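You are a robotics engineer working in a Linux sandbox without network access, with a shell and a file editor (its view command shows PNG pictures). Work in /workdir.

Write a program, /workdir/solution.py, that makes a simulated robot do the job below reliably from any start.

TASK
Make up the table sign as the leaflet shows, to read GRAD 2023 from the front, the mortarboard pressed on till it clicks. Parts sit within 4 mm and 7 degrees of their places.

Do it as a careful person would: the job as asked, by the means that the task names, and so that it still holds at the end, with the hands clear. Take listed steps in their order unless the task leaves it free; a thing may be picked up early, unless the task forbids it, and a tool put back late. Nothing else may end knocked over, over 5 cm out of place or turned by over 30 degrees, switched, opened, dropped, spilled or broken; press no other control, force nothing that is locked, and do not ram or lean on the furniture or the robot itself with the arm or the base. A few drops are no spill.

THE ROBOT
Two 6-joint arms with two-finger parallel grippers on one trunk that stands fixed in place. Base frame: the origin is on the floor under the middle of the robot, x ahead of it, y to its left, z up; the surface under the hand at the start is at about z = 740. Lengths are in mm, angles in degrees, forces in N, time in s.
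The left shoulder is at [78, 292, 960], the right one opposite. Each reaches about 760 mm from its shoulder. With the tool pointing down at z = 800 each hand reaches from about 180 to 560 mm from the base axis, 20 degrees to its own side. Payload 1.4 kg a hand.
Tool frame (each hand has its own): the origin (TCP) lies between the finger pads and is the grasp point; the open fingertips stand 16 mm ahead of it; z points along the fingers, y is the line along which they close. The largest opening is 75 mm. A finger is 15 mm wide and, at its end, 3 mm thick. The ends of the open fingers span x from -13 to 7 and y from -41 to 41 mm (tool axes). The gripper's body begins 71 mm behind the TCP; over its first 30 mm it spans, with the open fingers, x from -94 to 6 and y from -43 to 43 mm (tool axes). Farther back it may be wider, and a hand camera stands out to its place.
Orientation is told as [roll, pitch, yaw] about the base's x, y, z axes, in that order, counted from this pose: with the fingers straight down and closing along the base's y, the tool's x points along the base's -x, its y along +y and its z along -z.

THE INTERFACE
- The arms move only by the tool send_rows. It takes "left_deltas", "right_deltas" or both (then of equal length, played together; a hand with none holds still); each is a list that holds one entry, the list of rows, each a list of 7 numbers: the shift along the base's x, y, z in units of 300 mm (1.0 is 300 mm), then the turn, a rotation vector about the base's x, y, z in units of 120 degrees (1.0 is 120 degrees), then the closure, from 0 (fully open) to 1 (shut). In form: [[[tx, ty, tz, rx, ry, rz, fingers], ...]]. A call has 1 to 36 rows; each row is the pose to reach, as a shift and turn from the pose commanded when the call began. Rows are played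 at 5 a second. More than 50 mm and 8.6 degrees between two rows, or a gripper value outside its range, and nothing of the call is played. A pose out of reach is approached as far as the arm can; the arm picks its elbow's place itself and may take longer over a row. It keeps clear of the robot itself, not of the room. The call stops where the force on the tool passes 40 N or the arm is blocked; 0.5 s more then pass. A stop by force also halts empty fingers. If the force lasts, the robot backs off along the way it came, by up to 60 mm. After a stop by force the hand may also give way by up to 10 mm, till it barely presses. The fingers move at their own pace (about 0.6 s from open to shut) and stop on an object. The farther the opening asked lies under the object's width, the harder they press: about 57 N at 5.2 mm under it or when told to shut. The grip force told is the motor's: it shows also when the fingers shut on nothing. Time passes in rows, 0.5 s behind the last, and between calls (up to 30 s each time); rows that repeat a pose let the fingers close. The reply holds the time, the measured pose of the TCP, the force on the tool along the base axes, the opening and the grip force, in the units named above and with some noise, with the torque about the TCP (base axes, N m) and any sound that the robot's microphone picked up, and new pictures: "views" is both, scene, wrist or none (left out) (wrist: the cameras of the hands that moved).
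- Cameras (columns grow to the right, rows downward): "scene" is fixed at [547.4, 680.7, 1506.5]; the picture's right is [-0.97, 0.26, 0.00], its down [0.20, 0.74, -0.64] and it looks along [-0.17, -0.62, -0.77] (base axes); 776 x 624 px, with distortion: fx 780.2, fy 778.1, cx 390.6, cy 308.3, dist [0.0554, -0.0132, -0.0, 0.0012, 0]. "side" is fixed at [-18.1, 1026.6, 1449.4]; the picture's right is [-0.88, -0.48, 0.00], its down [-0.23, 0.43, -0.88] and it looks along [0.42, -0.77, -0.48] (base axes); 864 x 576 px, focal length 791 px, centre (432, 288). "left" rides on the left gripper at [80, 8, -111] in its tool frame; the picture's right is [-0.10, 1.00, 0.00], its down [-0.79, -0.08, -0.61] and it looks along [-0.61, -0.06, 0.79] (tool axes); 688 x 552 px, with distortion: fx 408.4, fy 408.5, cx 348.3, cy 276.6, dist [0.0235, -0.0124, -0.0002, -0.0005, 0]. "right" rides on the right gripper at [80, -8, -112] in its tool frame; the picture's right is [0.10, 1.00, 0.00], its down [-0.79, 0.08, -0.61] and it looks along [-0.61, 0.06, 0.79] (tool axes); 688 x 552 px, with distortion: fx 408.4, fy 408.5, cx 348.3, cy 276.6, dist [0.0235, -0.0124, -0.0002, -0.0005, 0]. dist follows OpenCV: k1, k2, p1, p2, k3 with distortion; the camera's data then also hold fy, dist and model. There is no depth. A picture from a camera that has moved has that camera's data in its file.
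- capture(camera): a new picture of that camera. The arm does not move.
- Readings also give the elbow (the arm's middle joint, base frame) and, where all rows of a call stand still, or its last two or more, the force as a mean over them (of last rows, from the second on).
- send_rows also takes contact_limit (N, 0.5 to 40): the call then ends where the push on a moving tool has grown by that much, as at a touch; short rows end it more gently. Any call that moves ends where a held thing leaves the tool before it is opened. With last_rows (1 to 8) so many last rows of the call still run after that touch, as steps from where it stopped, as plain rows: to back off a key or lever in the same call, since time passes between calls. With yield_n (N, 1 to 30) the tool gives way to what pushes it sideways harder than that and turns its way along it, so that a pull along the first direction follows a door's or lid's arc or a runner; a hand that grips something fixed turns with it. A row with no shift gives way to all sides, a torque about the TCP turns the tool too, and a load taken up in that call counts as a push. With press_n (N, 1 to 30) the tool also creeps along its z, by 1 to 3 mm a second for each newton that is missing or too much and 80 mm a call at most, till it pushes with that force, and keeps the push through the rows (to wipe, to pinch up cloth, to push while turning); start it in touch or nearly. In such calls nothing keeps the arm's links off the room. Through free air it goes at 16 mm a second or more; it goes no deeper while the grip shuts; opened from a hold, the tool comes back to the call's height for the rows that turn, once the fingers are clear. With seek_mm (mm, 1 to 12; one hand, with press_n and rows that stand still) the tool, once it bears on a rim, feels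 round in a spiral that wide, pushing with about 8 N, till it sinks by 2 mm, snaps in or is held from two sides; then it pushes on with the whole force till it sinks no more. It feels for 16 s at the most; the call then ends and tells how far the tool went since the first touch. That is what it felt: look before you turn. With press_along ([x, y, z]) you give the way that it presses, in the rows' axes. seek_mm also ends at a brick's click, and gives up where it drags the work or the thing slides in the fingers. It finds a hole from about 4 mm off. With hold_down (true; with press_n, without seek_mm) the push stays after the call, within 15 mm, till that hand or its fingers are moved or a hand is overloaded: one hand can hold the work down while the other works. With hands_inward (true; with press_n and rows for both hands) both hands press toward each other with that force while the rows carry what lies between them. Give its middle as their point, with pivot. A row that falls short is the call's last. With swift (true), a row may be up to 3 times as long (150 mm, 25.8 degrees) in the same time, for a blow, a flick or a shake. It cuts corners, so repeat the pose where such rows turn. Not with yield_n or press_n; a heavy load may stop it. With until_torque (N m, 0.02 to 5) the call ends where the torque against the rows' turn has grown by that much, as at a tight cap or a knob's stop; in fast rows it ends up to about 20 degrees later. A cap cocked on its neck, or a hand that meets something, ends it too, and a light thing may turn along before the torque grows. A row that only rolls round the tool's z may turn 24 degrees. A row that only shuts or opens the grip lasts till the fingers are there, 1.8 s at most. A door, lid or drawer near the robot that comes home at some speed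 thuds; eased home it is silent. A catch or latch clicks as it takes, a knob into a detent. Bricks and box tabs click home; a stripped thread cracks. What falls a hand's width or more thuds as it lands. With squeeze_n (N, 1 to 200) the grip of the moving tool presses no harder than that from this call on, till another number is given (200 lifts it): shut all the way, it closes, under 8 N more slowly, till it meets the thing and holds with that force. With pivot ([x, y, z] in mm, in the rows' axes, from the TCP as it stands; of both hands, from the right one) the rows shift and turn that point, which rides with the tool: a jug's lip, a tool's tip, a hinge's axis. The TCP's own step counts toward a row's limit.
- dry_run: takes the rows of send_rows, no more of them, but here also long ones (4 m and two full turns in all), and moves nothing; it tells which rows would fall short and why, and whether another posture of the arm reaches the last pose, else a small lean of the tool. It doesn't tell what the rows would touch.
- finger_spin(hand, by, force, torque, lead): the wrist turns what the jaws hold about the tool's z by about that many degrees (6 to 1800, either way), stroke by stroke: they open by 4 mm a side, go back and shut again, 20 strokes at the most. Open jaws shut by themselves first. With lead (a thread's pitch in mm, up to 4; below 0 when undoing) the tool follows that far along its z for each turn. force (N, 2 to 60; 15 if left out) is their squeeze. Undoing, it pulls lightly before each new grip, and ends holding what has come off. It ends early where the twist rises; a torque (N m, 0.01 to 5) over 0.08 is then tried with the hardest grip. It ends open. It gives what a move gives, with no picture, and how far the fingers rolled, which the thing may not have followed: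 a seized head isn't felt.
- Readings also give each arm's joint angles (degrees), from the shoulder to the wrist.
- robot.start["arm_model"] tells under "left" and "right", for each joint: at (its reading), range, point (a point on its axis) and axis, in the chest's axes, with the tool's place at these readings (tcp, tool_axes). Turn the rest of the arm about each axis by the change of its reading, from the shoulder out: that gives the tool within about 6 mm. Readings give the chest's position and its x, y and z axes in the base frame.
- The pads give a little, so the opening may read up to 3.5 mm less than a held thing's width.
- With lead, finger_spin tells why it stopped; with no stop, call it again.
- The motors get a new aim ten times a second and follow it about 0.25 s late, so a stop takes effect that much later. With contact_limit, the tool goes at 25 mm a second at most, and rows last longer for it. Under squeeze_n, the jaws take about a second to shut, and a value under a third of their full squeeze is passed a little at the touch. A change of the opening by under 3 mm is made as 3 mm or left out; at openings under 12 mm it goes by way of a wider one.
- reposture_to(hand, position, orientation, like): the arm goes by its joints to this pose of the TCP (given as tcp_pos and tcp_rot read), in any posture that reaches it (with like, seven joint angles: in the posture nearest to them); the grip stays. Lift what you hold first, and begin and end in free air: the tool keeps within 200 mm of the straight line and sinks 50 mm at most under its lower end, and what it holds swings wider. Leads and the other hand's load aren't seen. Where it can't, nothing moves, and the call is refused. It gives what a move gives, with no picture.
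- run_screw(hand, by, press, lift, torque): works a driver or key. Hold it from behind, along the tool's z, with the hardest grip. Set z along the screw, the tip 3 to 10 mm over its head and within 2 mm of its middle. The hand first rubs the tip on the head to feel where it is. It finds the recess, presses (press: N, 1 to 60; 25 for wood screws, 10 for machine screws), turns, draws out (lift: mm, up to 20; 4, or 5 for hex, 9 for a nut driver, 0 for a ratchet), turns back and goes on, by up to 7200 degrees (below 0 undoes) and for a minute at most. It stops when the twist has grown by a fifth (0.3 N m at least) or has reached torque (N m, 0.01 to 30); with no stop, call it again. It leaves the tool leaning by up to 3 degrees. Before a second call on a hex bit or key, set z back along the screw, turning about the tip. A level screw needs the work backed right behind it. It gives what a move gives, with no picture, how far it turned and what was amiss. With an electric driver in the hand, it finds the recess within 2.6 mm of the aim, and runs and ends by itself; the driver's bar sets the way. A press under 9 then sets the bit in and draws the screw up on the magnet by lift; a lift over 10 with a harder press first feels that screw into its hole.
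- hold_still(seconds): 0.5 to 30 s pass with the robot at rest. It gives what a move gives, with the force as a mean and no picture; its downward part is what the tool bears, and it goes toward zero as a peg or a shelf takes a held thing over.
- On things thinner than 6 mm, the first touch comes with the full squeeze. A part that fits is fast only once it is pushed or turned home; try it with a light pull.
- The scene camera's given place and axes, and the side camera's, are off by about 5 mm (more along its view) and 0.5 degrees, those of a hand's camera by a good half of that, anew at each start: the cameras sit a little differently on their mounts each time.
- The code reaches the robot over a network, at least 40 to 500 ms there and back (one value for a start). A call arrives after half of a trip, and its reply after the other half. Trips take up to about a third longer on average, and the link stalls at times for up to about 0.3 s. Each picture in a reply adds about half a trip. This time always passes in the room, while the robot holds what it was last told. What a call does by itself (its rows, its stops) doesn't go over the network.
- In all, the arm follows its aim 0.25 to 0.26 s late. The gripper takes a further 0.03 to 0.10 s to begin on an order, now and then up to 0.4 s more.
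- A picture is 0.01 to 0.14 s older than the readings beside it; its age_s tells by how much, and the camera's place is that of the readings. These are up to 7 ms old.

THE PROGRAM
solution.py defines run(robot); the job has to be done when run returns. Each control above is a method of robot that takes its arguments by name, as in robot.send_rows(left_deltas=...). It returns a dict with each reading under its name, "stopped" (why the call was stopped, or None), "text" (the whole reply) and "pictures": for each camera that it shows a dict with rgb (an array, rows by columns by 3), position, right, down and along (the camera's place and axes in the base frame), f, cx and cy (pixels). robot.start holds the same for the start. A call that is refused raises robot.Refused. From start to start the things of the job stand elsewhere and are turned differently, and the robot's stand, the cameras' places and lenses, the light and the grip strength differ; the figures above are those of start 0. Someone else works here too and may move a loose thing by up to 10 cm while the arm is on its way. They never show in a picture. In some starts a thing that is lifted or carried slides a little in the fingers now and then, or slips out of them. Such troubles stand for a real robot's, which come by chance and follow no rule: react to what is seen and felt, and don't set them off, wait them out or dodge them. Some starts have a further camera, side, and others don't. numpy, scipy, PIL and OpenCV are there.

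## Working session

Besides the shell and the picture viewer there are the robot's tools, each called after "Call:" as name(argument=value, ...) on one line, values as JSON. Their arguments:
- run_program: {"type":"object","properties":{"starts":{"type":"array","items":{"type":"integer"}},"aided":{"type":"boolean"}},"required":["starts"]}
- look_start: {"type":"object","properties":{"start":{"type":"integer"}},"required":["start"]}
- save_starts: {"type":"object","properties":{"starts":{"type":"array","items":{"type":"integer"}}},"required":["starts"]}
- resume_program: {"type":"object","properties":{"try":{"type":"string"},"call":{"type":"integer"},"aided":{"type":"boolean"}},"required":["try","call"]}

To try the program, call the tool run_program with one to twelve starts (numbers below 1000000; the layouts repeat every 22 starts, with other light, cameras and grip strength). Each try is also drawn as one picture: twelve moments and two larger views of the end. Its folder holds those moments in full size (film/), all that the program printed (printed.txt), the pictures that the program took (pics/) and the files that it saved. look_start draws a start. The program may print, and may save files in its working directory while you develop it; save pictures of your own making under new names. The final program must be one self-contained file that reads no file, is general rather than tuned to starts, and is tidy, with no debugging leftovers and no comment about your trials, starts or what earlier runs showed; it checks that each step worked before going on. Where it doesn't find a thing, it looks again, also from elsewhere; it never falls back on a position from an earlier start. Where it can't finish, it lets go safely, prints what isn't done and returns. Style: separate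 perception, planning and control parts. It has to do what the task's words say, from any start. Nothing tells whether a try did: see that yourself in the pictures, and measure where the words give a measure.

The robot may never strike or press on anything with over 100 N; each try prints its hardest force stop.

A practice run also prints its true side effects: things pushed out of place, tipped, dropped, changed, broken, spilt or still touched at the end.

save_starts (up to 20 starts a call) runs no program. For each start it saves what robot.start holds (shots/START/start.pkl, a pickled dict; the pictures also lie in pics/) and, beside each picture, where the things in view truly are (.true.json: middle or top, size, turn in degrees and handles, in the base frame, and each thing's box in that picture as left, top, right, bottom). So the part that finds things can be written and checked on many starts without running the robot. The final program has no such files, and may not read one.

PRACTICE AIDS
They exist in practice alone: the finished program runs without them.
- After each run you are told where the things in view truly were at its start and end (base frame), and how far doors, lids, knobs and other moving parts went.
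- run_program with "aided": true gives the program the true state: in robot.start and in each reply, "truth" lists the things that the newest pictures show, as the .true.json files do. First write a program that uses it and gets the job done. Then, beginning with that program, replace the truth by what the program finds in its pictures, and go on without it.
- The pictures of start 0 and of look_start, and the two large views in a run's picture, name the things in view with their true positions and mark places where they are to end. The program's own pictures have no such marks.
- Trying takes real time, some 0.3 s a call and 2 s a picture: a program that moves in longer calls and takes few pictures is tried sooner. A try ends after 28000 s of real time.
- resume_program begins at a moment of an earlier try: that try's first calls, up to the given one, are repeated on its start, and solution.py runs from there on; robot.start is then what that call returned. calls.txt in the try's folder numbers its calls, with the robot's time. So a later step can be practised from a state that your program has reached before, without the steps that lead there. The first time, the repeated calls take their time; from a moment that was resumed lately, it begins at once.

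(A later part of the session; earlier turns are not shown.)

```bash
cd /workdir && cat src/a_geometry.py src/b_shapes.py src/c_robot.py
```

```text
"""Make up the GRAD 2023 table sign.

The plinth is slid round to face the robot. Each character is picked up by its foot, passed
to the other hand, which takes it by its faces, and stood in its slot. The mortarboard is set
on its peg and pressed home. Every reach is guided by the hand cameras.

Lengths are in mm, angles in degrees, and a pose is a 4 x 4 matrix in the base frame.
"""
import collections
import functools
import itertools

import cv2
import numpy as np
from scipy import ndimage
from scipy.sparse import csgraph
from scipy.spatial.transform import Rotation

# ======================================================================================
# Geometry
# ======================================================================================

HANDS = ("left", "right")
CAMERAS = ("scene", *HANDS)
TABLE_Z = 740.0
RAD = np.pi / 180
X, Y, Z = np.eye(3)


def other(hand):
    return "right" if hand == "left" else "left"


def side_of(hand):
    return 1.0 if hand == "left" else -1.0


def wrap(angle):
    return (angle + 180.0) % 360.0 - 180.0


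def unit(v):
    return v / np.maximum(np.linalg.norm(v, axis=-1, keepdims=True), 1e-9)


def pose(rotation=None, position=(0.0, 0.0, 0.0)):
    T = np.eye(4)
    if rotation is not None:
        T[:3, :3] = rotation
    T[:3, 3] = position
    return T


def shift(x=0.0, y=0.0, z=0.0):
    return pose(None, (x, y, z))


def turn(vector):
    """The pose that turns by a rotation vector."""
    return pose(cv2.Rodrigues(np.asarray(vector, float) * RAD)[0])


def axis_turn(axis, angle):
    """The pose that turns about a base axis; an array of angles gives a stack of poses."""
    angle = np.asarray(angle, float) * RAD
    T = np.tile(np.eye(4), angle.shape + (1, 1))
    i, j = (axis + 1) % 3, (axis + 2) % 3
    T[..., i, i] = T[..., j, j] = np.cos(angle)
    T[..., j, i] = np.sin(angle)
    T[..., i, j] = -T[..., j, i]
    return T


def rot_x(angle):
    return axis_turn(0, angle)


def rot_y(angle):
    return axis_turn(1, angle)


def rot_z(angle):
    return axis_turn(2, angle)


def inverse(T):
    return np.linalg.inv(T)


def apply(T, points):
    """Points moved by a pose, or by each of a stack of poses."""
    offset = T[:3, 3] if T.ndim == 2 else T[:, None, :3, 3]
    return points @ np.swapaxes(T[..., :3, :3], -1, -2) + offset


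def rotation_vector(R):
    return Rotation.from_matrix(R[:3, :3]).as_rotvec() / RAD


def nudged(T, step):
    """T shifted by step[:3] and turned about its own origin by step[3:], in the outer axes."""
    return pose(turn(step[3:])[:3, :3] @ T[:3, :3], T[:3, 3] + step[:3])


def difference(T, start):
    """The step for which nudged(start, step) is T."""
    return np.r_[T[:3, 3] - start[:3, 3], rotation_vector(T[:3, :3] @ start[:3, :3].T)]


def apart(T, start):
    """The distance and the angle between two poses."""
    step = difference(T, start)
    return np.linalg.norm(step[:3]), np.linalg.norm(step[3:])


def is_near(T, start, distance, angle):
    return bool(np.all(np.less(apart(T, start), (distance, angle))))


def between(start, end, share):
    return nudged(start, share * difference(end, start))


def heading(v):
    return np.arctan2(v[1], v[0]) / RAD


def cross_matrix(v):
    return np.array([[0, -v[2], v[1]], [v[2], 0, -v[0]], [-v[1], v[0], 0.0]])


def lever(offset):
    """Maps a step about one point to the same step about a point that lies offset from it."""
    A = np.eye(6)
    A[:3, 3:] = -cross_matrix(offset) * RAD
    return A


def in_axes(T):
    """Maps a step given in the axes of T to the outer axes."""
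    return np.kron(np.eye(2), T[:3, :3])


def box_distance(points, low, high):
    gap = np.maximum(np.asarray(low) - points, points - np.asarray(high))
    return np.linalg.norm(np.maximum(gap, 0), axis=-1) + np.minimum(gap.max(axis=-1), 0)


def cylinder_distance(points, centre, radius, low, high):
    """Distance to a cylinder that stands along z."""
    radial = np.hypot(points[..., 0] - centre[0], points[..., 1] - centre[1])
    return box_distance(np.stack([radial, points[..., 2]], -1), (-radius, low), (radius, high))


def rod_distance(points, start, end, radius):
    axis = np.subtract(end, start)
    share = np.clip((points - start) @ axis / max(axis @ axis, 1e-9), 0, 1)
    return np.linalg.norm(points - start - share[..., None] * axis, axis=-1) - radius


def lattice(low, high, step):
    """Points that fill a box from corner to corner, at most a step apart."""
    axes = [np.linspace(a, b, int(np.ceil((b - a) / step)) + 1) for a, b in zip(low, high)]
    return np.stack(np.meshgrid(*axes, indexing="ij"), -1).reshape(-1, len(axes))


def shell(low, high, step):
    """The points of a lattice that lie on the faces of its box."""
    points = lattice(low, high, step)
    return points[box_distance(points, low, high) > -1e-6]


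def circle(centre, radius, corners=20):
    angles = np.arange(corners) * 2 * np.pi / corners
    return np.c_[np.cos(angles), np.sin(angles)] * radius + centre


def rectangle(x0, y0, x1, y1):
    return np.array([(x0, y0), (x1, y0), (x1, y1), (x0, y1)], float)


# ======================================================================================
# Models: the parts of the kit
# ======================================================================================

GOLD, WHITE, NAVY, BLACK = range(4)
CREASE, FOLD, SMOOTH = range(3)

FOOT = 15.0
HALF_THICKNESS = 8.0
LOWER_TIER, UPPER_TIER = 24.0, 78.0
PEG = (104.0, -36.0)
POST_TOP, PIN_TOP = 40.0, 53.5
BOARD, BOARD_LOW, BOARD_TOP, BUTTON_TOP, CROWN = 27.0, 18.0, 22.0, 23.5, 18.0

# Outlines over the foot, seen from the front, with the matter on their left.
OUTLINES = {
    "G": [[(-14.5, 15), (14.5, 15), (26, 26.8), (26, 53.4), (-2.8, 53.4), (-2.8, 41.3),
           (14, 41.3), (14, 31.6), (9.5, 27), (-9.5, 27), (-14, 31.6), (-14, 70.4), (-9.3, 75),
           (9.3, 75), (14, 70.4), (14, 60.5), (26, 60.5), (26, 75.1), (14.5, 87), (-14.5, 87),
           (-26, 75.1), (-26, 26.8)]],
    "R": [[(-26, 15), (-14, 15), (-14, 43.8), (5.7, 43.8), (14, 36.2), (14, 15), (26, 15),
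           (26, 41.6), (18.9, 48.1), (26, 54.6), (26, 75.2), (14.6, 87), (-26, 87)],
          [(-14, 55.8), (-14, 75), (9.5, 75), (14, 70.1), (14, 59.6), (9.9, 55.8)]],
    "A": [[(-26, 15), (-14, 15), (-14, 40.2), (14, 40.2), (14, 15), (26, 15), (26, 70.1),
           (10.7, 87), (-10.7, 87), (-26, 70.1)],
          [(-14, 52.2), (-14, 65.6), (-5.4, 75), (5.4, 75), (14, 65.6), (14, 52.2)]],
    "D": [[(-26, 15), (10.5, 15), (26, 30.5), (26, 71.5), (10.5, 87), (-26, 87)],
          [(-14, 27), (-14, 75), (5.6, 75), (14, 66.6), (14, 35.4), (5.6, 27)]],
    "2": [[(-18, 15), (18, 15), (18, 24), (-9, 24), (-9, 27.6), (18, 43.2), (18, 56.6), (10, 65),
           (-10, 65), (-18, 56.6), (-18, 47.8), (-9, 47.8), (-9, 53.1), (-6.1, 56), (6.1, 56),
           (9, 53.1), (9, 48.4), (-18, 32.8)]],
    "0": [[(-10, 15), (10, 15), (18, 23.5), (18, 56.5), (10, 65), (-10, 65), (-18, 56.5),
           (-18, 23.5)],
          [(-9, 27), (-9, 53), (-6.1, 56), (6.1, 56), (9, 53), (9, 27), (6.1, 24), (-6.1, 24)]],
    "3": [[(-10, 15), (10, 15), (18, 23.5), (18, 37), (15, 40), (18, 43), (18, 56.5), (10, 65),
           (-10, 65), (-18, 56.5), (-18, 49.5), (-9, 49.5), (-9, 53.1), (-6.1, 56), (6.1, 56),
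           (9, 53.1), (9, 47.1), (6, 44.5), (-6, 44.5), (-6, 35.5), (6, 35.5), (9, 33), (9, 27),
           (6.1, 24), (-6.1, 24), (-9, 27), (-9, 30.5), (-18, 30.5), (-18, 23.5)]],
}

# The drawings and titles on the leaflet: their corners on the sheet, and how dark they are.
PRINT = [((75, 167), (195, 215), 1.3), ((-52, 150), (52, 233), 0.55), ((-195, 150), (-77, 215), 0.5),
         ((78, 8), (202, 102), 0.6), ((-53, 76), (47, 106), 0.6), ((-58, 30), (60, 76), 1.1),
         ((-195, 38), (-76, 88), 1.1), ((40, 275), (198, 295), 0.5), ((-198, 120), (-72, 135), 0.4)]

# The leaflet's steps in their order: the kind of part, and its seat in the plinth's frame.
# That frame lies under the plinth's middle; x runs along the rows and y to the back.
SEATS = ([(kind, shift(-99 + 66 * i, 30, UPPER_TIER - FOOT)) for i, kind in enumerate("GRAD")]
         + [(kind, shift(-109 + 50 * i, -30, LOWER_TIER - FOOT)) for i, kind in enumerate("2023")]
         + [("cap", shift(*PEG, POST_TOP))])
KINDS = [kind for kind, _ in SEATS]


class Shape:
    """A rigid body: its edges, its distance function, its paint and the ways it can rest.

    An edge is a row of two ends, the normals of its two faces, its kind and its rounding.
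    In a full turn about its z, its edges look alike so many times.
    """

    def __init__(self, low, high, distance, edges=(), paint=None, rests=(np.eye(4),), likes=1):
        self.low, self.high = np.array(low, float), np.array(high, float)
        self.centre = (self.low + self.high) / 2
        self.radius = np.linalg.norm(self.high - self.centre)
        self.distance, self.edges, self.paint, self.rests = distance, np.array(edges), paint, rests
        self.symmetries = rot_z(np.arange(likes) * 360 / likes)

    def grain(self):
        return max(2.0, self.radius / 35)

    def surface(self):
        """Points all over the body, with their normals."""
        points = lattice(self.low - 0.3, self.high + 0.3, 0.7 * self.grain)
        gap = self.distance(points)
        near = abs(gap) < 0.4 * self.grain
        points, gap = points[near], gap[near]
        normals = unit(np.stack([self.distance(points + 0.3 * axis)
                                 - self.distance(points - 0.3 * axis) for axis in (X, Y, Z)], 1))
        return points - gap[:, None] * normals, normals

    def paints(self):
        return self.paint(self.surface[0])

    def hull(self):
        return shell(self.low, self.high, self.radius / 4)

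    def resting(self, turned, x=0.0, y=0.0):
        """The pose, turned as given, in which the body lies on the table with its middle at x, y."""
        T = pose(turned[:3, :3])
        middle = apply(T, self.centre)
        return shift(x - middle[0], y - middle[1], TABLE_Z - apply(T, self.hull)[:, 2].min()) @ T


def prism_edges(outline, low, high, rounding=0.0, smooth=False, ends=(-1, 1)):
    """The edges of an outline that is drawn out along z."""
    edges = []
    sides = np.roll(outline, -1, 0) - outline
    normals = np.c_[unit(sides[:, ::-1] * (1, -1)), np.zeros(len(sides))]
    for i, (corner, side) in enumerate(zip(outline, sides)):
        for end in ends:
            z = low if end < 0 else high
            edges.append(np.r_[corner, z, corner + side, z, end * Z, normals[i], CREASE, rounding])
        convex = np.cross(normals[i - 1], normals[i])[2] > 0
        kind = SMOOTH if smooth else CREASE if convex else FOLD
        edges.append(np.r_[corner, low, corner, high, normals[i - 1], normals[i], kind,
                           rounding * (kind == CREASE)])
    return edges


def turned_edges(T, edges):
    edges = np.array(edges)
    vectors = edges[:, :12].reshape(-1, 3) @ T[:3, :3].T
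    return list(np.c_[vectors.reshape(-1, 12), edges[:, 12:]])


def character_shape(kind, rounding=0.3):
    """A letter or numeral that stands on its foot at the origin and faces -y."""
    outlines = [np.array(outline, float) for outline in OUTLINES[kind]]
    half, height = outlines[0].max(0)
    foot = np.array([(1.5 - half, 0), (half - 1.5, 0), (half, 1.5), (half, FOOT), (-half, FOOT),
                     (-half, 1.5)])
    edges = [edge for outline in outlines + [foot]
             for edge in prism_edges(outline, -HALF_THICKNESS, HALF_THICKNESS, rounding)]

    margin, scale = np.array([60.0, 40.0]), 4
    face = np.zeros((170 * scale, 120 * scale), np.uint8)
    for polygons in (outlines, [foot]):
        cv2.fillPoly(face, [np.round((p + margin) * scale).astype(np.int32) for p in polygons], 1)
    field = (ndimage.distance_transform_edt(1 - face) - ndimage.distance_transform_edt(face)
             + face) / scale

    def distance(points):
        cells = (points[..., [2, 0]] + margin[::-1]) * scale
        across = ndimage.map_coordinates(field, np.moveaxis(cells, -1, 0), order=1, mode="nearest")
        through = abs(points[..., 1]) - HALF_THICKNESS
        return (np.hypot(np.maximum(across, 0), np.maximum(through, 0))
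                + np.minimum(np.maximum(across, through), 0))

    colour = GOLD if kind.isalpha() else WHITE
    rests = (rot_x(-90), rot_x(90), np.eye(4), rot_y(90), rot_y(-90), rot_y(180))
    return Shape((-half, -HALF_THICKNESS, 0), (half, HALF_THICKNESS, height), distance,
                 turned_edges(rot_x(90), edges),
                 lambda points: np.where(points[:, 2] < FOOT + 0.1, NAVY, colour), rests,
                 2 if kind in "A0" else 1)


def cap_shape():
    """The mortarboard, standing on its crown with the tassel toward -y."""
    edges = (prism_edges(rectangle(-BOARD, -BOARD, BOARD, BOARD), BOARD_LOW, BOARD_TOP, 0.9)
             + prism_edges(circle((0, 0), CROWN), 0, BOARD_LOW, smooth=True, ends=(-1,))
             + prism_edges(circle((0, 0), 4.0, 10), BOARD_TOP, BUTTON_TOP, smooth=True, ends=(1,)))
    cord = [((0, -4, 22.5), (0, -28, 22.5), 0.9), ((0, -28.5, 14), (0, -28.5, 6), 2.5)]

    def trim(points):
        return np.minimum.reduce([cylinder_distance(points, (0, 0), 4.0, BOARD_TOP, BUTTON_TOP)]
                                 + [rod_distance(points, *rod) for rod in cord])

    def distance(points):
        board = box_distance(points, (-BOARD, -BOARD, BOARD_LOW), (BOARD, BOARD, BOARD_TOP))
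        return np.minimum.reduce([board, cylinder_distance(points, (0, 0), CROWN, 0, BOARD_TOP),
                                  trim(points)])

    return Shape((-BOARD, -BOARD - 4, 0), (BOARD, BOARD + 4, BUTTON_TOP), distance, edges,
                 lambda points: np.where(trim(points) < 0.3, GOLD, BLACK), (np.eye(4), rot_x(180)), 4)


def plinth_shape(rounding=0.6):
    """The stepped plinth with its eight slots and its peg."""
    profile = np.array([(-60, 2), (60, 2), (60, UPPER_TIER), (0, UPPER_TIER), (0, LOWER_TIER),
                        (-60, LOWER_TIER)], float)
    edges = turned_edges(pose(np.c_[Y, Z, X]), prism_edges(profile, -145, 145, rounding))
    edges += prism_edges(circle(PEG, 9), LOWER_TIER, POST_TOP, smooth=True)
    edges += prism_edges(circle(PEG, 5, 12), POST_TOP, PIN_TOP - 2, smooth=True, ends=())
    slots = []
    for kind, seat in SEATS[:8]:
        size = np.array([max(OUTLINES[kind][0])[0] + 0.3, HALF_THICKNESS + 0.3])
        middle, floor = seat[:2, 3], seat[2, 3]
        slots.append((np.r_[middle - size, floor], np.r_[middle + size, floor + FOOT + 5]))
        for inward, a, b in zip((Y, -X, -Y, X), range(4), (1, 2, 3, 0)):
            slope = unit(inward + Z)
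            for grow, z, faces, kind in ((1, FOOT, (Z, slope), CREASE), (0, 0, (Z, inward), FOLD),
                                         (0, FOOT - 1, (slope, inward), CREASE)):
                corners = rectangle(*(middle - size - grow), *(middle + size + grow))
                edges.append(np.r_[corners[a], floor + z, corners[b], floor + z, *faces, kind, 0])
    lows, highs = np.array(slots).transpose(1, 0, 2)

    def peg(points):
        return np.minimum(cylinder_distance(points, PEG, 9, LOWER_TIER, POST_TOP),
                          cylinder_distance(points, PEG, 4.8, LOWER_TIER, PIN_TOP))

    def distance(points):
        gap = np.minimum(box_distance(points, (-145, -60, 2), (145, 60, LOWER_TIER)),
                         box_distance(points, (-145, 0, 2), (145, 60, UPPER_TIER)))
        near = gap < 9
        gap[near] = np.maximum(gap[near], -box_distance(points[near, None], lows, highs).min(-1))
        return np.minimum(gap, peg(points))

    return Shape((-145, -60, 0), (145, 60, UPPER_TIER), distance, edges,
                 lambda points: np.where(peg(points) < 0.5, GOLD, NAVY))


def leaflet_shape():
    """The leaflet's stand: its lower edge lies along y, and it leans back toward +x."""
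    def distance(points):
        board = box_distance(apply(rot_y(-30), points), (0, -210, 0), (2, 210, 297))
        return np.minimum(board, box_distance(points, (0, -210, 0), (190, 210, 2)))

    return Shape((0, -210, 0), (190, 210, 260), distance)


@functools.lru_cache(None)
def shape_of(kind):
    makers = {"plinth": plinth_shape, "cap": cap_shape, "leaflet": leaflet_shape}
    return makers[kind]() if kind in makers else character_shape(kind)


# ======================================================================================
# Models: the arms and their grippers
# ======================================================================================

DOWN = pose(np.diag([-1.0, 1.0, -1.0]))
FULL_OPENING = 75.0
JOINT_RANGE = np.array([(-148, 173), (-88, 118), (2, 175), (-88, 88), (2, 178), (-118, 118)], float)
PLAY = np.array([0.15, 0.05, 0, 0, 0, 0])
UPPER_ARM, FOREARM, WRIST_LINK = 264.0, (245.0, 0.0, 60.0), 74.0
WRIST_TO_TOOL = np.array([44.0, 0.0, 166.3])

# A finger from its root to its tip: z, its thickness there, and the x of its back edge.
FINGER = np.array([(-66, 25, -94), (-53, 25, -94), (-40, 19.5, -60), (-28, 14.3, -42),
                   (-12, 7.4, -30), (3.5, 4.7, -19), (16, 2.5, -7)], float)
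FINGER_FRONT = 7.0
PALM = ((-94, -43, -101), (6, 43, -66))
# The gripper's motor, the camera's stalk and the camera: two ends and a radius each.
GRIPPER_RODS = [((-44, 0, -110), (-44, 0, -166), 32), ((-20, 0, -125), (85, 0, -122), 10),
                ((87, -8, -120), (87, 8, -120), 17)]
# The arm: the link frame, two ends in that frame and a radius for each rod.
ARM_RODS = [(0, (0, 0, 0), (0, 0, UPPER_ARM), 42), (1, (0, 0, -5), (20, 0, 50), 52),
            (1, (20, 0, 60), FOREARM, 36), (2, (0, 0, 0), (0, 0, -WRIST_LINK), 44),
            (2, (0, 0, -WRIST_LINK), (72, 0, -WRIST_LINK), 42)]


def link_frames(hand, q):
    """The poses of shoulder, elbow, forearm's end, wrist and tool at these joint angles."""
    s = side_of(hand)
    q = np.moveaxis(np.asarray(q, float), -1, 0)
    shoulder = shift(60, 300 * s, 960) @ rot_z(-s * q[0]) @ shift(20) @ rot_y(q[1])
    elbow = shoulder @ shift(z=UPPER_ARM) @ rot_y(q[2] - 90)
    end = elbow @ shift(*FOREARM) @ rot_y(q[3] - 90)
    wrist = end @ shift(z=-WRIST_LINK) @ rot_x(s * (q[4] - 90)) @ rot_z(s * q[5]) @ DOWN
    return np.stack([shoulder, elbow, end, wrist, wrist @ shift(*WRIST_TO_TOOL)])


def tool_pose(hand, q):
    return link_frames(hand, q)[-1]


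def joint_angles(hand, T):
    """The joint angles, elbow up, for a tool pose or a stack of them; NaN where out of reach."""
    s = side_of(hand)
    wrist = T[..., :3, 3] - T[..., :3, :3] @ WRIST_TO_TOOL - (60, 300 * s, 960)
    swing = np.arctan2(wrist[..., 1], wrist[..., 0]) / RAD
    M = rot_z(-swing) @ T @ DOWN
    pitch = np.arctan2(M[..., 0, 2], M[..., 2, 2])
    out = np.hypot(wrist[..., 0], wrist[..., 1]) - 20 + WRIST_LINK * np.sin(pitch)
    up = wrist[..., 2] + WRIST_LINK * np.cos(pitch)
    fore = np.linalg.norm(FOREARM)
    cosine = (out ** 2 + up ** 2 - UPPER_ARM ** 2 - fore ** 2) / (2 * UPPER_ARM * fore)
    bend = np.arccos(np.where(abs(cosine) <= 1, cosine, np.nan))
    lean = np.arctan2(out, up) - np.arctan2(fore * np.sin(bend), UPPER_ARM + fore * cosine)
    elbow = bend + np.arctan2(FOREARM[2], FOREARM[0])
    return np.stack([-s * swing, lean / RAD, elbow / RAD, wrap((pitch - lean - elbow) / RAD + 180),
                     90 - s * np.arcsin(np.clip(M[..., 1, 2], -1, 1)) / RAD,
                     s * np.arctan2(M[..., 1, 0], M[..., 1, 1]) / RAD], -1)


def joint_room(q):
    """How many degrees the joints are from their limits and from a straight elbow."""
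    room = np.minimum(q - JOINT_RANGE[:, 0], JOINT_RANGE[:, 1] - q)
    room[..., 2] = np.minimum(room[..., 2], (q[..., 2] - 25) / 2)
    room[..., 4] -= 15
    return np.nan_to_num(room.min(-1), nan=-90.0)


def tool_jacobian(hand, q):
    """The tool's step for one degree of each joint."""
    poses = tool_pose(hand, q + np.vstack([np.zeros(6), 0.01 * np.eye(6)]))
    return np.stack([difference(T, poses[0]) for T in poses[1:]], 1) / 0.01


def gravity_levers(hand, q):
    """How far the gripper's weight rises with each joint, in units of 200 mm a radian."""
    moved = np.asarray(q)[..., None, :] + np.vstack([np.zeros(6), np.eye(6)])
    height = (tool_pose(hand, moved) @ (-40, 0, -110, 1))[..., 2]
    return (height[..., 1:] - height[..., :1]) / RAD / 200


def gripper_shape(opening):
    def distance(points):
        x, y, z = np.moveaxis(points, -1, 0)
        out = abs(y) - opening / 2
        thickness, back = (np.interp(z, FINGER[:, 0], FINGER[:, i]) for i in (1, 2))
        gaps = np.stack([np.maximum(-out, 0.92 * (out - thickness)),
                         np.maximum(x - FINGER_FRONT, 0.7 * (back - x)),
                         np.maximum(z - FINGER[-1, 0], FINGER[0, 0] - z)], -1)
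        fingers = np.linalg.norm(np.maximum(gaps, 0), axis=-1) + np.minimum(gaps.max(-1), 0)
        return np.minimum.reduce([fingers, box_distance(points, *PALM)]
                                 + [rod_distance(points, *rod) for rod in GRIPPER_RODS])

    return Shape((-94, -63, -200), (105, 63, 16), distance)


@functools.lru_cache(None)
def gripper_balls(opening):
    """Balls that cover a gripper, as rows of centre and radius; the fingers' come first."""
    balls = []
    for z in (16, 10, 3.5, -4, -12, -20, -28, -40, -53, -66):
        thickness, back = (np.interp(z, FINGER[:, 0], FINGER[:, i]) for i in (1, 2))
        for x in lattice([back], [FINGER_FRONT], 12 if z > -30 else 25)[:, 0]:
            balls += [(x, sign * (opening / 2 + out), z, 0)
                      for sign in (-1, 1) for out in (0, thickness)]
    balls += [(*point, 0) for point in shell(*PALM, 26)]
    for start, end, radius in GRIPPER_RODS:
        count = int(np.linalg.norm(np.subtract(end, start)) / radius) + 2
        balls += [(*point, radius) for point in np.linspace(start, end, count)]
    return np.array(balls, float)


def finger_outline(hand, opening):
    """The straight pieces of the fingers' outline as their own camera sees it."""
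    half, front = opening / 2, 6.6
    lines = []
    for sign, root in ((-1, [(25.1, -53.4), (25.1, -61.5)]), (1, [(21.6, -46)])):
        outer = [(front, sign * (half + out), z) for out, z in [(2.5, 16), (7.4, -11.7)] + root]
        inner = [(x, sign * (half + 0.7), z) for x, z in ((-6.5, 17.3), (-19, 3.5), (-38.6, -28))]
        lines += list(zip(outer, outer[1:])) + list(zip(inner, inner[1:]))
    lines.append(((front - 2, -half - 25.1, -61.5), (front - 25, -half - 25.1, -61.5)))
    lines.append(((front, half - 30, -63.4), (front, half - 12, -63.4)))
    return np.array(lines) * (1, side_of(hand), 1)


def gripper_screens(hand, opening):
    """Sets of points whose convex hulls hide what the gripper hides from its own camera."""
    half = opening / 2
    screens = [shell((-94, -46, -85), (8, 46, -67), 20),
               shell((-30, half - 38, -72), (7, half + 26, -63), 20)]
    for sign in (-1, 1):
        for pair in zip(FINGER, FINGER[1:]):
            screens.append([(x, sign * (half + out), z) for z, thickness, back in pair
                            for x in (FINGER_FRONT, back) for out in (0, thickness)])
    return [np.array(screen) * (1, side_of(hand), 1) for screen in screens]


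class Arm:
    """An arm's last readings, and what is known of the way they differ from the truth."""

    def __init__(self, hand):
        self.hand = hand
        self.offsets = np.zeros(6)
        self.flex = np.array([0, -0.22, -0.07, -0.7, -1.05, 0])
        self.base = shift(450, 0, TABLE_Z)
        self.wander = np.zeros(6)
        self.play = np.zeros(6)
        self.q = self.read = self.opening = self.force = None

    def take(self, reply):
        turned = Rotation.from_euler("xyz", reply[self.hand + "_tcp_rot"], degrees=True)
        self.read = pose(turned.as_matrix(), reply[self.hand + "_tcp_pos"]) @ DOWN
        told = np.delete(reply[self.hand + "_joint angles"], 2)
        exact = joint_angles(self.hand, self.read)
        q = exact if np.all(abs(exact - told) < 1) else told
        if self.q is not None:
            self.play = np.clip(self.play - (q - self.q), -PLAY, PLAY)
        self.q = q
        self.opening = reply[self.hand + "_width"]
        self.force = np.array(reply[self.hand + "_force"])

    @property
    def stand(self):
        return self.base @ shift(-450, 0, -TABLE_Z)

    def slack(self, q):
        return self.offsets + self.flex * gravity_levers(self.hand, q)

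    def frames(self, q):
        """The true link frames at these joint readings."""
        return self.stand @ link_frames(self.hand, q + self.slack(q))

    def angles(self, T):
        """The joint readings at which the tool truly has this pose, or these poses."""
        q = joint_angles(self.hand, inverse(self.stand) @ T)
        return q - self.slack(q - self.offsets)

    @property
    def pose(self):
        """The true pose of the tool now."""
        true = self.stand @ tool_pose(self.hand, self.q + self.slack(self.q) + self.play)
        return nudged(true @ inverse(tool_pose(self.hand, self.q)) @ self.read, self.wander)

    def bodies(self, q=None):
        """The gripper and the links as shapes with their poses, now or at some joint readings."""
        frames = self.frames(self.q if q is None else q)
        rods = [(apply(frames[link], np.array(ends)), radius) for link, *ends, radius in ARM_RODS]
        ends = np.vstack([ends for ends, _ in rods])

        def distance(points):
            return np.minimum.reduce([rod_distance(points, *ends, radius) for ends, radius in rods])

        return [(gripper_shape(self.opening), self.pose if q is None else frames[-1]),
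                (Shape(ends.min(0) - 52, ends.max(0) + 52, distance), np.eye(4))]
```

```bash
cd /workdir && cat src/d_vision.py
```

```text
# ======================================================================================
# Perception: fitting shapes to a picture
# ======================================================================================

# Brightness and yellowness of each paint against the table, in natural logarithms.
TONES = np.array([(0.05, 1.3), (0.5, 0.05), (-0.7, -0.55), (-0.8, 0.05)], np.float32)
SHADE = 0.5
FEWEST_SAMPLES = 25

Fit = collections.namedtuple("Fit", "pose information gradient score")
Outline = collections.namedtuple("Outline", "points tangents outward")


class Picture:
    """A camera's picture. Points that go with it are given in that camera's frame."""

    def __init__(self, camera, data):
        self.camera = camera
        self.rgb = np.asarray(data["rgb"])
        self.height, self.width = self.rgb.shape[:2]
        self.focal = np.array([data["f"], data.get("fy", data["f"])])
        self.centre = np.array([data["cx"], data["cy"]])
        self.lens = np.asarray(data.get("dist", np.zeros(5)), float)
        u, _, vt = np.linalg.svd(np.c_[data["right"], data["down"], data["along"]])
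        self.eye = pose(u @ vt, data["position"])
        self.screen = np.zeros((self.height, self.width), np.uint8)

    def gradients(self):
        """The structure tensor of the colours, against the brightness round about."""
        image = cv2.GaussianBlur(self.rgb.astype(np.float32), (0, 0), 0.7)
        dx, dy = (cv2.Scharr(image, -1, *axis, scale=1 / 32) for axis in ((1, 0), (0, 1)))
        mean = np.full((1, 3), 1 / 3, np.float32)
        level = (cv2.GaussianBlur(cv2.transform(image, mean), (0, 0), 4.0) + 30.0) ** 2
        return np.dstack([cv2.transform(part, mean) / level for part in (dx * dx, dx * dy, dy * dy)])

    def tones(self):
        """Brightness and yellowness against the picture's greys, at halving resolutions."""
        image = self.rgb.astype(np.float32) + 12
        bright, yellow = np.log(image.mean(2)), 1.3 * np.log(image[..., 0] / image[..., 2])
        grey = (abs(yellow) < 0.3) & (bright > np.log(75)) & (self.screen == 0)
        levels = [np.dstack([tone - np.median(tone[grey] if grey.any() else tone)
                             for tone in (bright, yellow)])]
        for _ in range(3):
            levels.append(cv2.pyrDown(levels[-1]))
        return levels

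    def project(self, points):
        xy = points[..., :2] / np.maximum(points[..., 2:], 1.0)
        x, y = xy[..., 0], xy[..., 1]
        r2 = np.minimum(x * x + y * y, 2.0)
        k1, k2, p1, p2, k3 = self.lens
        radial = 1 + r2 * (k1 + r2 * (k2 + r2 * k3))
        bent = np.stack([x * radial + 2 * p1 * x * y + p2 * (r2 + 2 * x * x),
                         y * radial + p1 * (r2 + 2 * y * y) + 2 * p2 * x * y], -1)
        return bent * self.focal + self.centre

    def shows(self, points):
        """Which points lie in the picture and aren't screened by the camera's own gripper."""
        pixels = self.project(points)
        size = np.array([self.width, self.height])
        inside = (points[..., 2] > 30) & ((pixels > 3) & (pixels < size - 4)).all(-1)
        cells = np.where(inside[..., None], pixels, 0).astype(int)
        return inside & (self.screen[cells[..., 1], cells[..., 0]] == 0)

    def hide(self, hulls):
        for points in hulls:
            corners = np.round(self.project(points)).astype(np.int32)
            cv2.fillConvexPoly(self.screen, cv2.convexHull(corners), 1)
        self.screen = cv2.dilate(self.screen, np.ones((7, 7), np.uint8))

    def tones_at(self, points, grain):
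        """The tones at a 2-D array of points, smoothed to about that many mm."""
        pixels_per_grain = grain * self.focal[0] / max(np.median(points[..., 2]), 50.0)
        level = int(np.clip(np.log2(pixels_per_grain), 0, 3))
        return sample(self.tones[level], self.project(points) / 2 ** level)


def sample(image, pixels, method=cv2.INTER_LINEAR):
    return cv2.remap(image, pixels.astype(np.float32), None, method,
                     borderMode=cv2.BORDER_REPLICATE)


def hidden(points, bodies, margin):
    """Which points lie behind one of the bodies, given as shapes with their poses."""
    result = np.zeros(len(points), bool)
    for shape, T in bodies:
        back = inverse(T)
        starts = apply(back, points)
        length = np.linalg.norm(points, axis=1)
        rays = (back[:3, 3] - starts) / length[:, None]
        middle = ((shape.centre - starts) * rays).sum(1)
        miss = ((starts + middle[:, None] * rays - shape.centre) ** 2).sum(1)
        half = np.sqrt(np.maximum((shape.radius + 2) ** 2 - miss, 0))
        way, end = np.maximum(middle - half, 1.5), np.minimum(middle + half, length - 25)
        live = np.flatnonzero((way < end) & ~result)
        for count in range(45):
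            if not len(live):
                break
            gap = shape.distance(starts[live] + way[live, None] * rays[live]) - margin
            result[live[gap < 0]] = True
            way[live] += np.maximum(gap, 1.0 + 0.15 * count)
            live = live[(gap >= 0) & (way[live] < end[live])]
    return result


def along_lines(picture, lines, T, spacing):
    """Points spread over lines a few pixels apart, with the line that each lies on."""
    ends = picture.project(apply(T, lines))
    length = np.minimum(np.linalg.norm(ends[:, 1] - ends[:, 0], axis=1), 1200)
    counts = np.round(length / max(spacing, length.sum() / 2500)).astype(int)
    index = np.repeat(np.arange(len(lines)), counts)
    share = (np.arange(len(index)) - (np.cumsum(counts) - counts)[index] + 0.5) / counts[index]
    spans = lines[index, 1] - lines[index, 0]
    return lines[index, 0] + share[:, None] * spans, unit(spans), index


def visible_outline(picture, shape, T, screens):
    """Samples of those edges of a shape that the picture should show."""
    points, tangents, index = along_lines(picture, shape.edges[:, :6].reshape(-1, 2, 3), T, 3.0)
    edges = shape.edges[index]
    first, second, kind, rounding = edges[:, 6:9], edges[:, 9:12], edges[:, 12], edges[:, 13:]
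    view = unit(inverse(T)[:3, 3] - points)
    facing = np.stack([(first * view).sum(1), (second * view).sum(1)]) > 0
    inner, rim = facing.all(0), facing.any(0) & ~facing.all(0)
    keep = np.select([kind == FOLD, kind == SMOOTH], [inner, rim], inner | rim)
    keep &= picture.shows(apply(T, points))
    seen = apply(T, points[keep])
    keep[keep] = ~(hidden(seen, [(shape, T)], -0.3) | hidden(seen, screens, 1.5))

    bisector, outward = unit(first + second), unit(np.cross(tangents, view))
    outward *= np.sign((outward * bisector).sum(1, keepdims=True)) * rim[:, None]
    axis = (first + second) / np.maximum(1 + (first * second).sum(1, keepdims=True), 0.3)
    points = points + rounding * (np.where(rim[:, None], outward, bisector) - axis)
    return Outline(points[keep], tangents[keep], outward[keep])


def project_outline(picture, outline, T):
    """The samples' pixels, their normals, and how far a step of the shape moves them that way."""
    points = apply(T, outline.points)
    pixels = picture.project(points)
    ahead = picture.project(points + 0.5 * outline.tangents @ T[:3, :3].T)
    normals = unit(ahead - pixels)[:, ::-1] * (1, -1)
    slope = np.c_[normals, -(normals * points[:, :2]).sum(1) / points[:, 2]]
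    slope *= picture.focal[0] / points[:, 2:]
    return pixels, normals, np.c_[slope, np.cross(points - T[:3, 3], slope) * RAD]


def edge_strength(picture, pixels, normals, offsets):
    """The picture's gradient across and along each sample, at offsets along its normal."""
    tensor = sample(picture.gradients, pixels[:, None] + offsets[:, None] * normals[:, None],
                    cv2.INTER_CUBIC)
    nx, ny = normals[:, :1], normals[:, 1:]
    across = tensor[..., 0] * nx * nx + 2 * tensor[..., 1] * nx * ny + tensor[..., 2] * ny * ny
    along = tensor[..., 0] + tensor[..., 2] - across
    return np.sqrt(np.maximum(across, 0)), np.sqrt(np.maximum(along, 0))


def nearest_edges(picture, pixels, normals, window):
    """For each sample, the offset of the likeliest edge within a window, and a weight for it."""
    offsets = np.arange(-window - 0.5, window + 0.51, 0.5)
    across, along = edge_strength(picture, pixels, normals, offsets)
    middle = across[:, 1:-1]
    peaks = ((middle > across[:, :-2]) & (middle >= across[:, 2:])
             & (middle > 2.5 * along[:, 1:-1]) & (middle > 0.012))
    merit = peaks * np.sqrt(middle) * np.exp(-0.5 * (offsets[1:-1] / (0.6 * window)) ** 2)
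    best = merit.argmax(1) + 1
    before, peak, after = (across[np.arange(len(best)), best + i] for i in (-1, 0, 1))
    found = merit.max(1) > 0
    fine = 0.25 * (before - after) / np.minimum(before - 2 * peak + after, -1e-9)
    return np.where(found, offsets[best] + fine, 0), found * peak / (peak + 0.03)


def pixel_spread(picture, outline, T, covariance):
    """How many pixels the samples may lie off, as a standard deviation."""
    slopes = project_outline(picture, outline, T)[2]
    return np.sqrt(np.percentile(((slopes @ covariance) * slopes).sum(1), 90))


def rough_fit(picture, outline, T, covariance, random):
    """The pose, among many drawn round T, at which most samples fall on edges."""
    few = Outline(*(part[::len(part) // 150 + 1] for part in outline))
    for _ in range(4):
        spread = pixel_spread(picture, few, T, covariance)
        if spread < 1.0:
            break
        window = int(min(3 * spread + 3, 60))
        pixels, normals, slopes = project_outline(picture, few, T)
        across, along = edge_strength(picture, pixels, normals, np.arange(-window, window + 1.0))
        merit = np.maximum(across - 1.5 * along, 0)
        blur = max(0.7, window / 16)
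        merit = ndimage.gaussian_filter1d(
            ndimage.maximum_filter1d(merit / (merit + 0.03), int(1.5 * blur), axis=1), blur, axis=1)
        merit[:, [0, -1]] = merit.mean()
        mean, scatter = np.zeros(6), covariance
        for _ in range(5):
            steps = mean + random.standard_normal((1200, 6)) @ np.linalg.cholesky(scatter).T
            cells = np.clip(np.round(steps @ slopes.T) + window, 0, 2 * window).astype(int)
            best = steps[np.argsort(-merit[np.arange(len(merit)), cells].sum(1))[:30]]
            mean, scatter = best.mean(0), 1.3 * np.cov(best.T) + 1e-4 * covariance
        T, covariance = nudged(T, best[0]), covariance / 9
    return T


def fine_fit(picture, outline, T, prior, covariance):
    """The least-squares fit of the samples to the picture's edges, near a prior pose."""
    stiffness = np.zeros((7, 7))
    stiffness[:6, :6], stiffness[6, 6] = np.linalg.inv(covariance), 1 / 0.25 ** 2
    noise = 0.25 ** 2 * max(1.0, len(outline.points) / 40)
    for window in (3.0, 2.0, 2.0, 1.5, 1.5):
        pixels, normals, slopes = project_outline(picture, outline, T)
        swell = np.sign((slopes[:, :3] * (outline.outward @ T[:3, :3].T)).sum(1))
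        slopes = np.c_[slopes, swell]
        offsets, weights = nearest_edges(picture, pixels, normals, window)
        weights = weights / (1 + (offsets / (0.35 * window)) ** 2) / noise
        information, gradient = slopes.T @ (slopes * weights[:, None]), slopes.T @ (offsets * weights)
        step = np.linalg.solve(information + stiffness,
                               gradient + stiffness @ np.r_[difference(prior, T), 0])
        T = nudged(T, step[:6])
    score = np.mean((weights > 0) & (abs(offsets - slopes @ step) < 0.8))
    gradient = gradient - information[:, :6] @ step[:6]
    share = information[:6, 6] / (information[6, 6] + stiffness[6, 6])
    return Fit(T, information[:6, :6] - np.outer(share, information[6, :6]),
               gradient[:6] - share * gradient[6], score)


def fit_shape(picture, shape, T, covariance, screens, random):
    """The best fit of a shape near a pose, or None where too little of it is in view."""
    outline = visible_outline(picture, shape, T, screens)
    if len(outline.points) < FEWEST_SAMPLES:
        return None
    start = rough_fit(picture, outline, T, covariance, random)
    if pixel_spread(picture, outline, T, np.diag(difference(start, T) ** 2)) > 2:
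        outline = visible_outline(picture, shape, start, screens)
        if len(outline.points) < FEWEST_SAMPLES:
            return None
    return fine_fit(picture, outline, start, T, covariance)


def fit_fingers(picture, opening, T, covariance, random):
    points, tangents, _ = along_lines(picture, finger_outline(picture.camera, opening), T, 4.0)
    keep = picture.shows(apply(T, points))
    outline = Outline(points[keep], tangents[keep], 0 * points[keep])
    fits = [fine_fit(picture, outline, rough_fit(picture, outline, T, covariance, random), T,
                     covariance) for _ in range(3)]
    return max(fits, key=lambda fit: fit.score)


class Patch:
    """The picture round a point, seen straight on at a fixed scale, to match shapes against."""

    def __init__(self, picture, centre, radius, grain, up, screens):
        along = unit(centre)
        right = unit(np.cross(Y, along))
        self.axes = np.c_[right, np.cross(along, right), along]
        self.centre, self.grain, self.up = centre, grain, up
        self.half = int(radius / grain) + 5
        ticks = np.arange(-self.half, self.half + 1) * grain
        points = centre + np.stack(np.meshgrid(ticks, ticks), -1) @ self.axes[:, :2].T
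        self.shown = picture.shows(points)
        self.shown[self.shown] = ~hidden(points[self.shown], screens, 1.0)
        self.tones = picture.tones_at(points, grain)
        if self.shown.any():
            plain = self.shown & (abs(self.tones) < 0.35).all(-1)
            self.tones[~self.shown] = np.median(self.tones[plain if plain.any() else self.shown], 0)

    def draw(self, shape, turned):
        """The shape as it would look here, and the pixel of its middle."""
        points, normals = shape.surface
        R = self.axes.T @ turned[:3, :3]
        depth = np.linalg.norm(self.centre)
        placed = (points - shape.centre) @ R.T + depth * Z
        front = np.flatnonzero(((normals @ R.T) * placed).sum(1) < 0)
        front = front[np.argsort(-placed[front, 2])]
        cells = np.round(placed[front, :2] * depth / placed[front, 2:] / self.grain).astype(int)
        cells = np.clip(cells, 4 - self.half, self.half - 4)
        middle = 3 - cells.min(0)
        cells += middle
        tones = TONES[shape.paints[front]]
        tones[:, 0] -= SHADE * (1 - np.clip(normals[front] @ turned[:3, :3].T @ self.up, 0, 1))
        drawing = np.zeros((*(cells.max(0)[::-1] + 4), 2), np.float32)
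        drawing[cells[:, 1], cells[:, 0]] = tones
        return cv2.GaussianBlur(drawing, (0, 0), 0.6), middle

    def match(self, shape, turned):
        """How like the shape the patch is at best, and the shape's middle there."""
        drawing, middle = self.draw(shape, turned)
        likeness = cv2.matchTemplate(self.tones, drawing, cv2.TM_CCOEFF_NORMED)
        _, best, _, corner = cv2.minMaxLoc(likeness)
        return best, self.centre + self.axes[:, :2] @ (corner + middle - self.half) * self.grain
```

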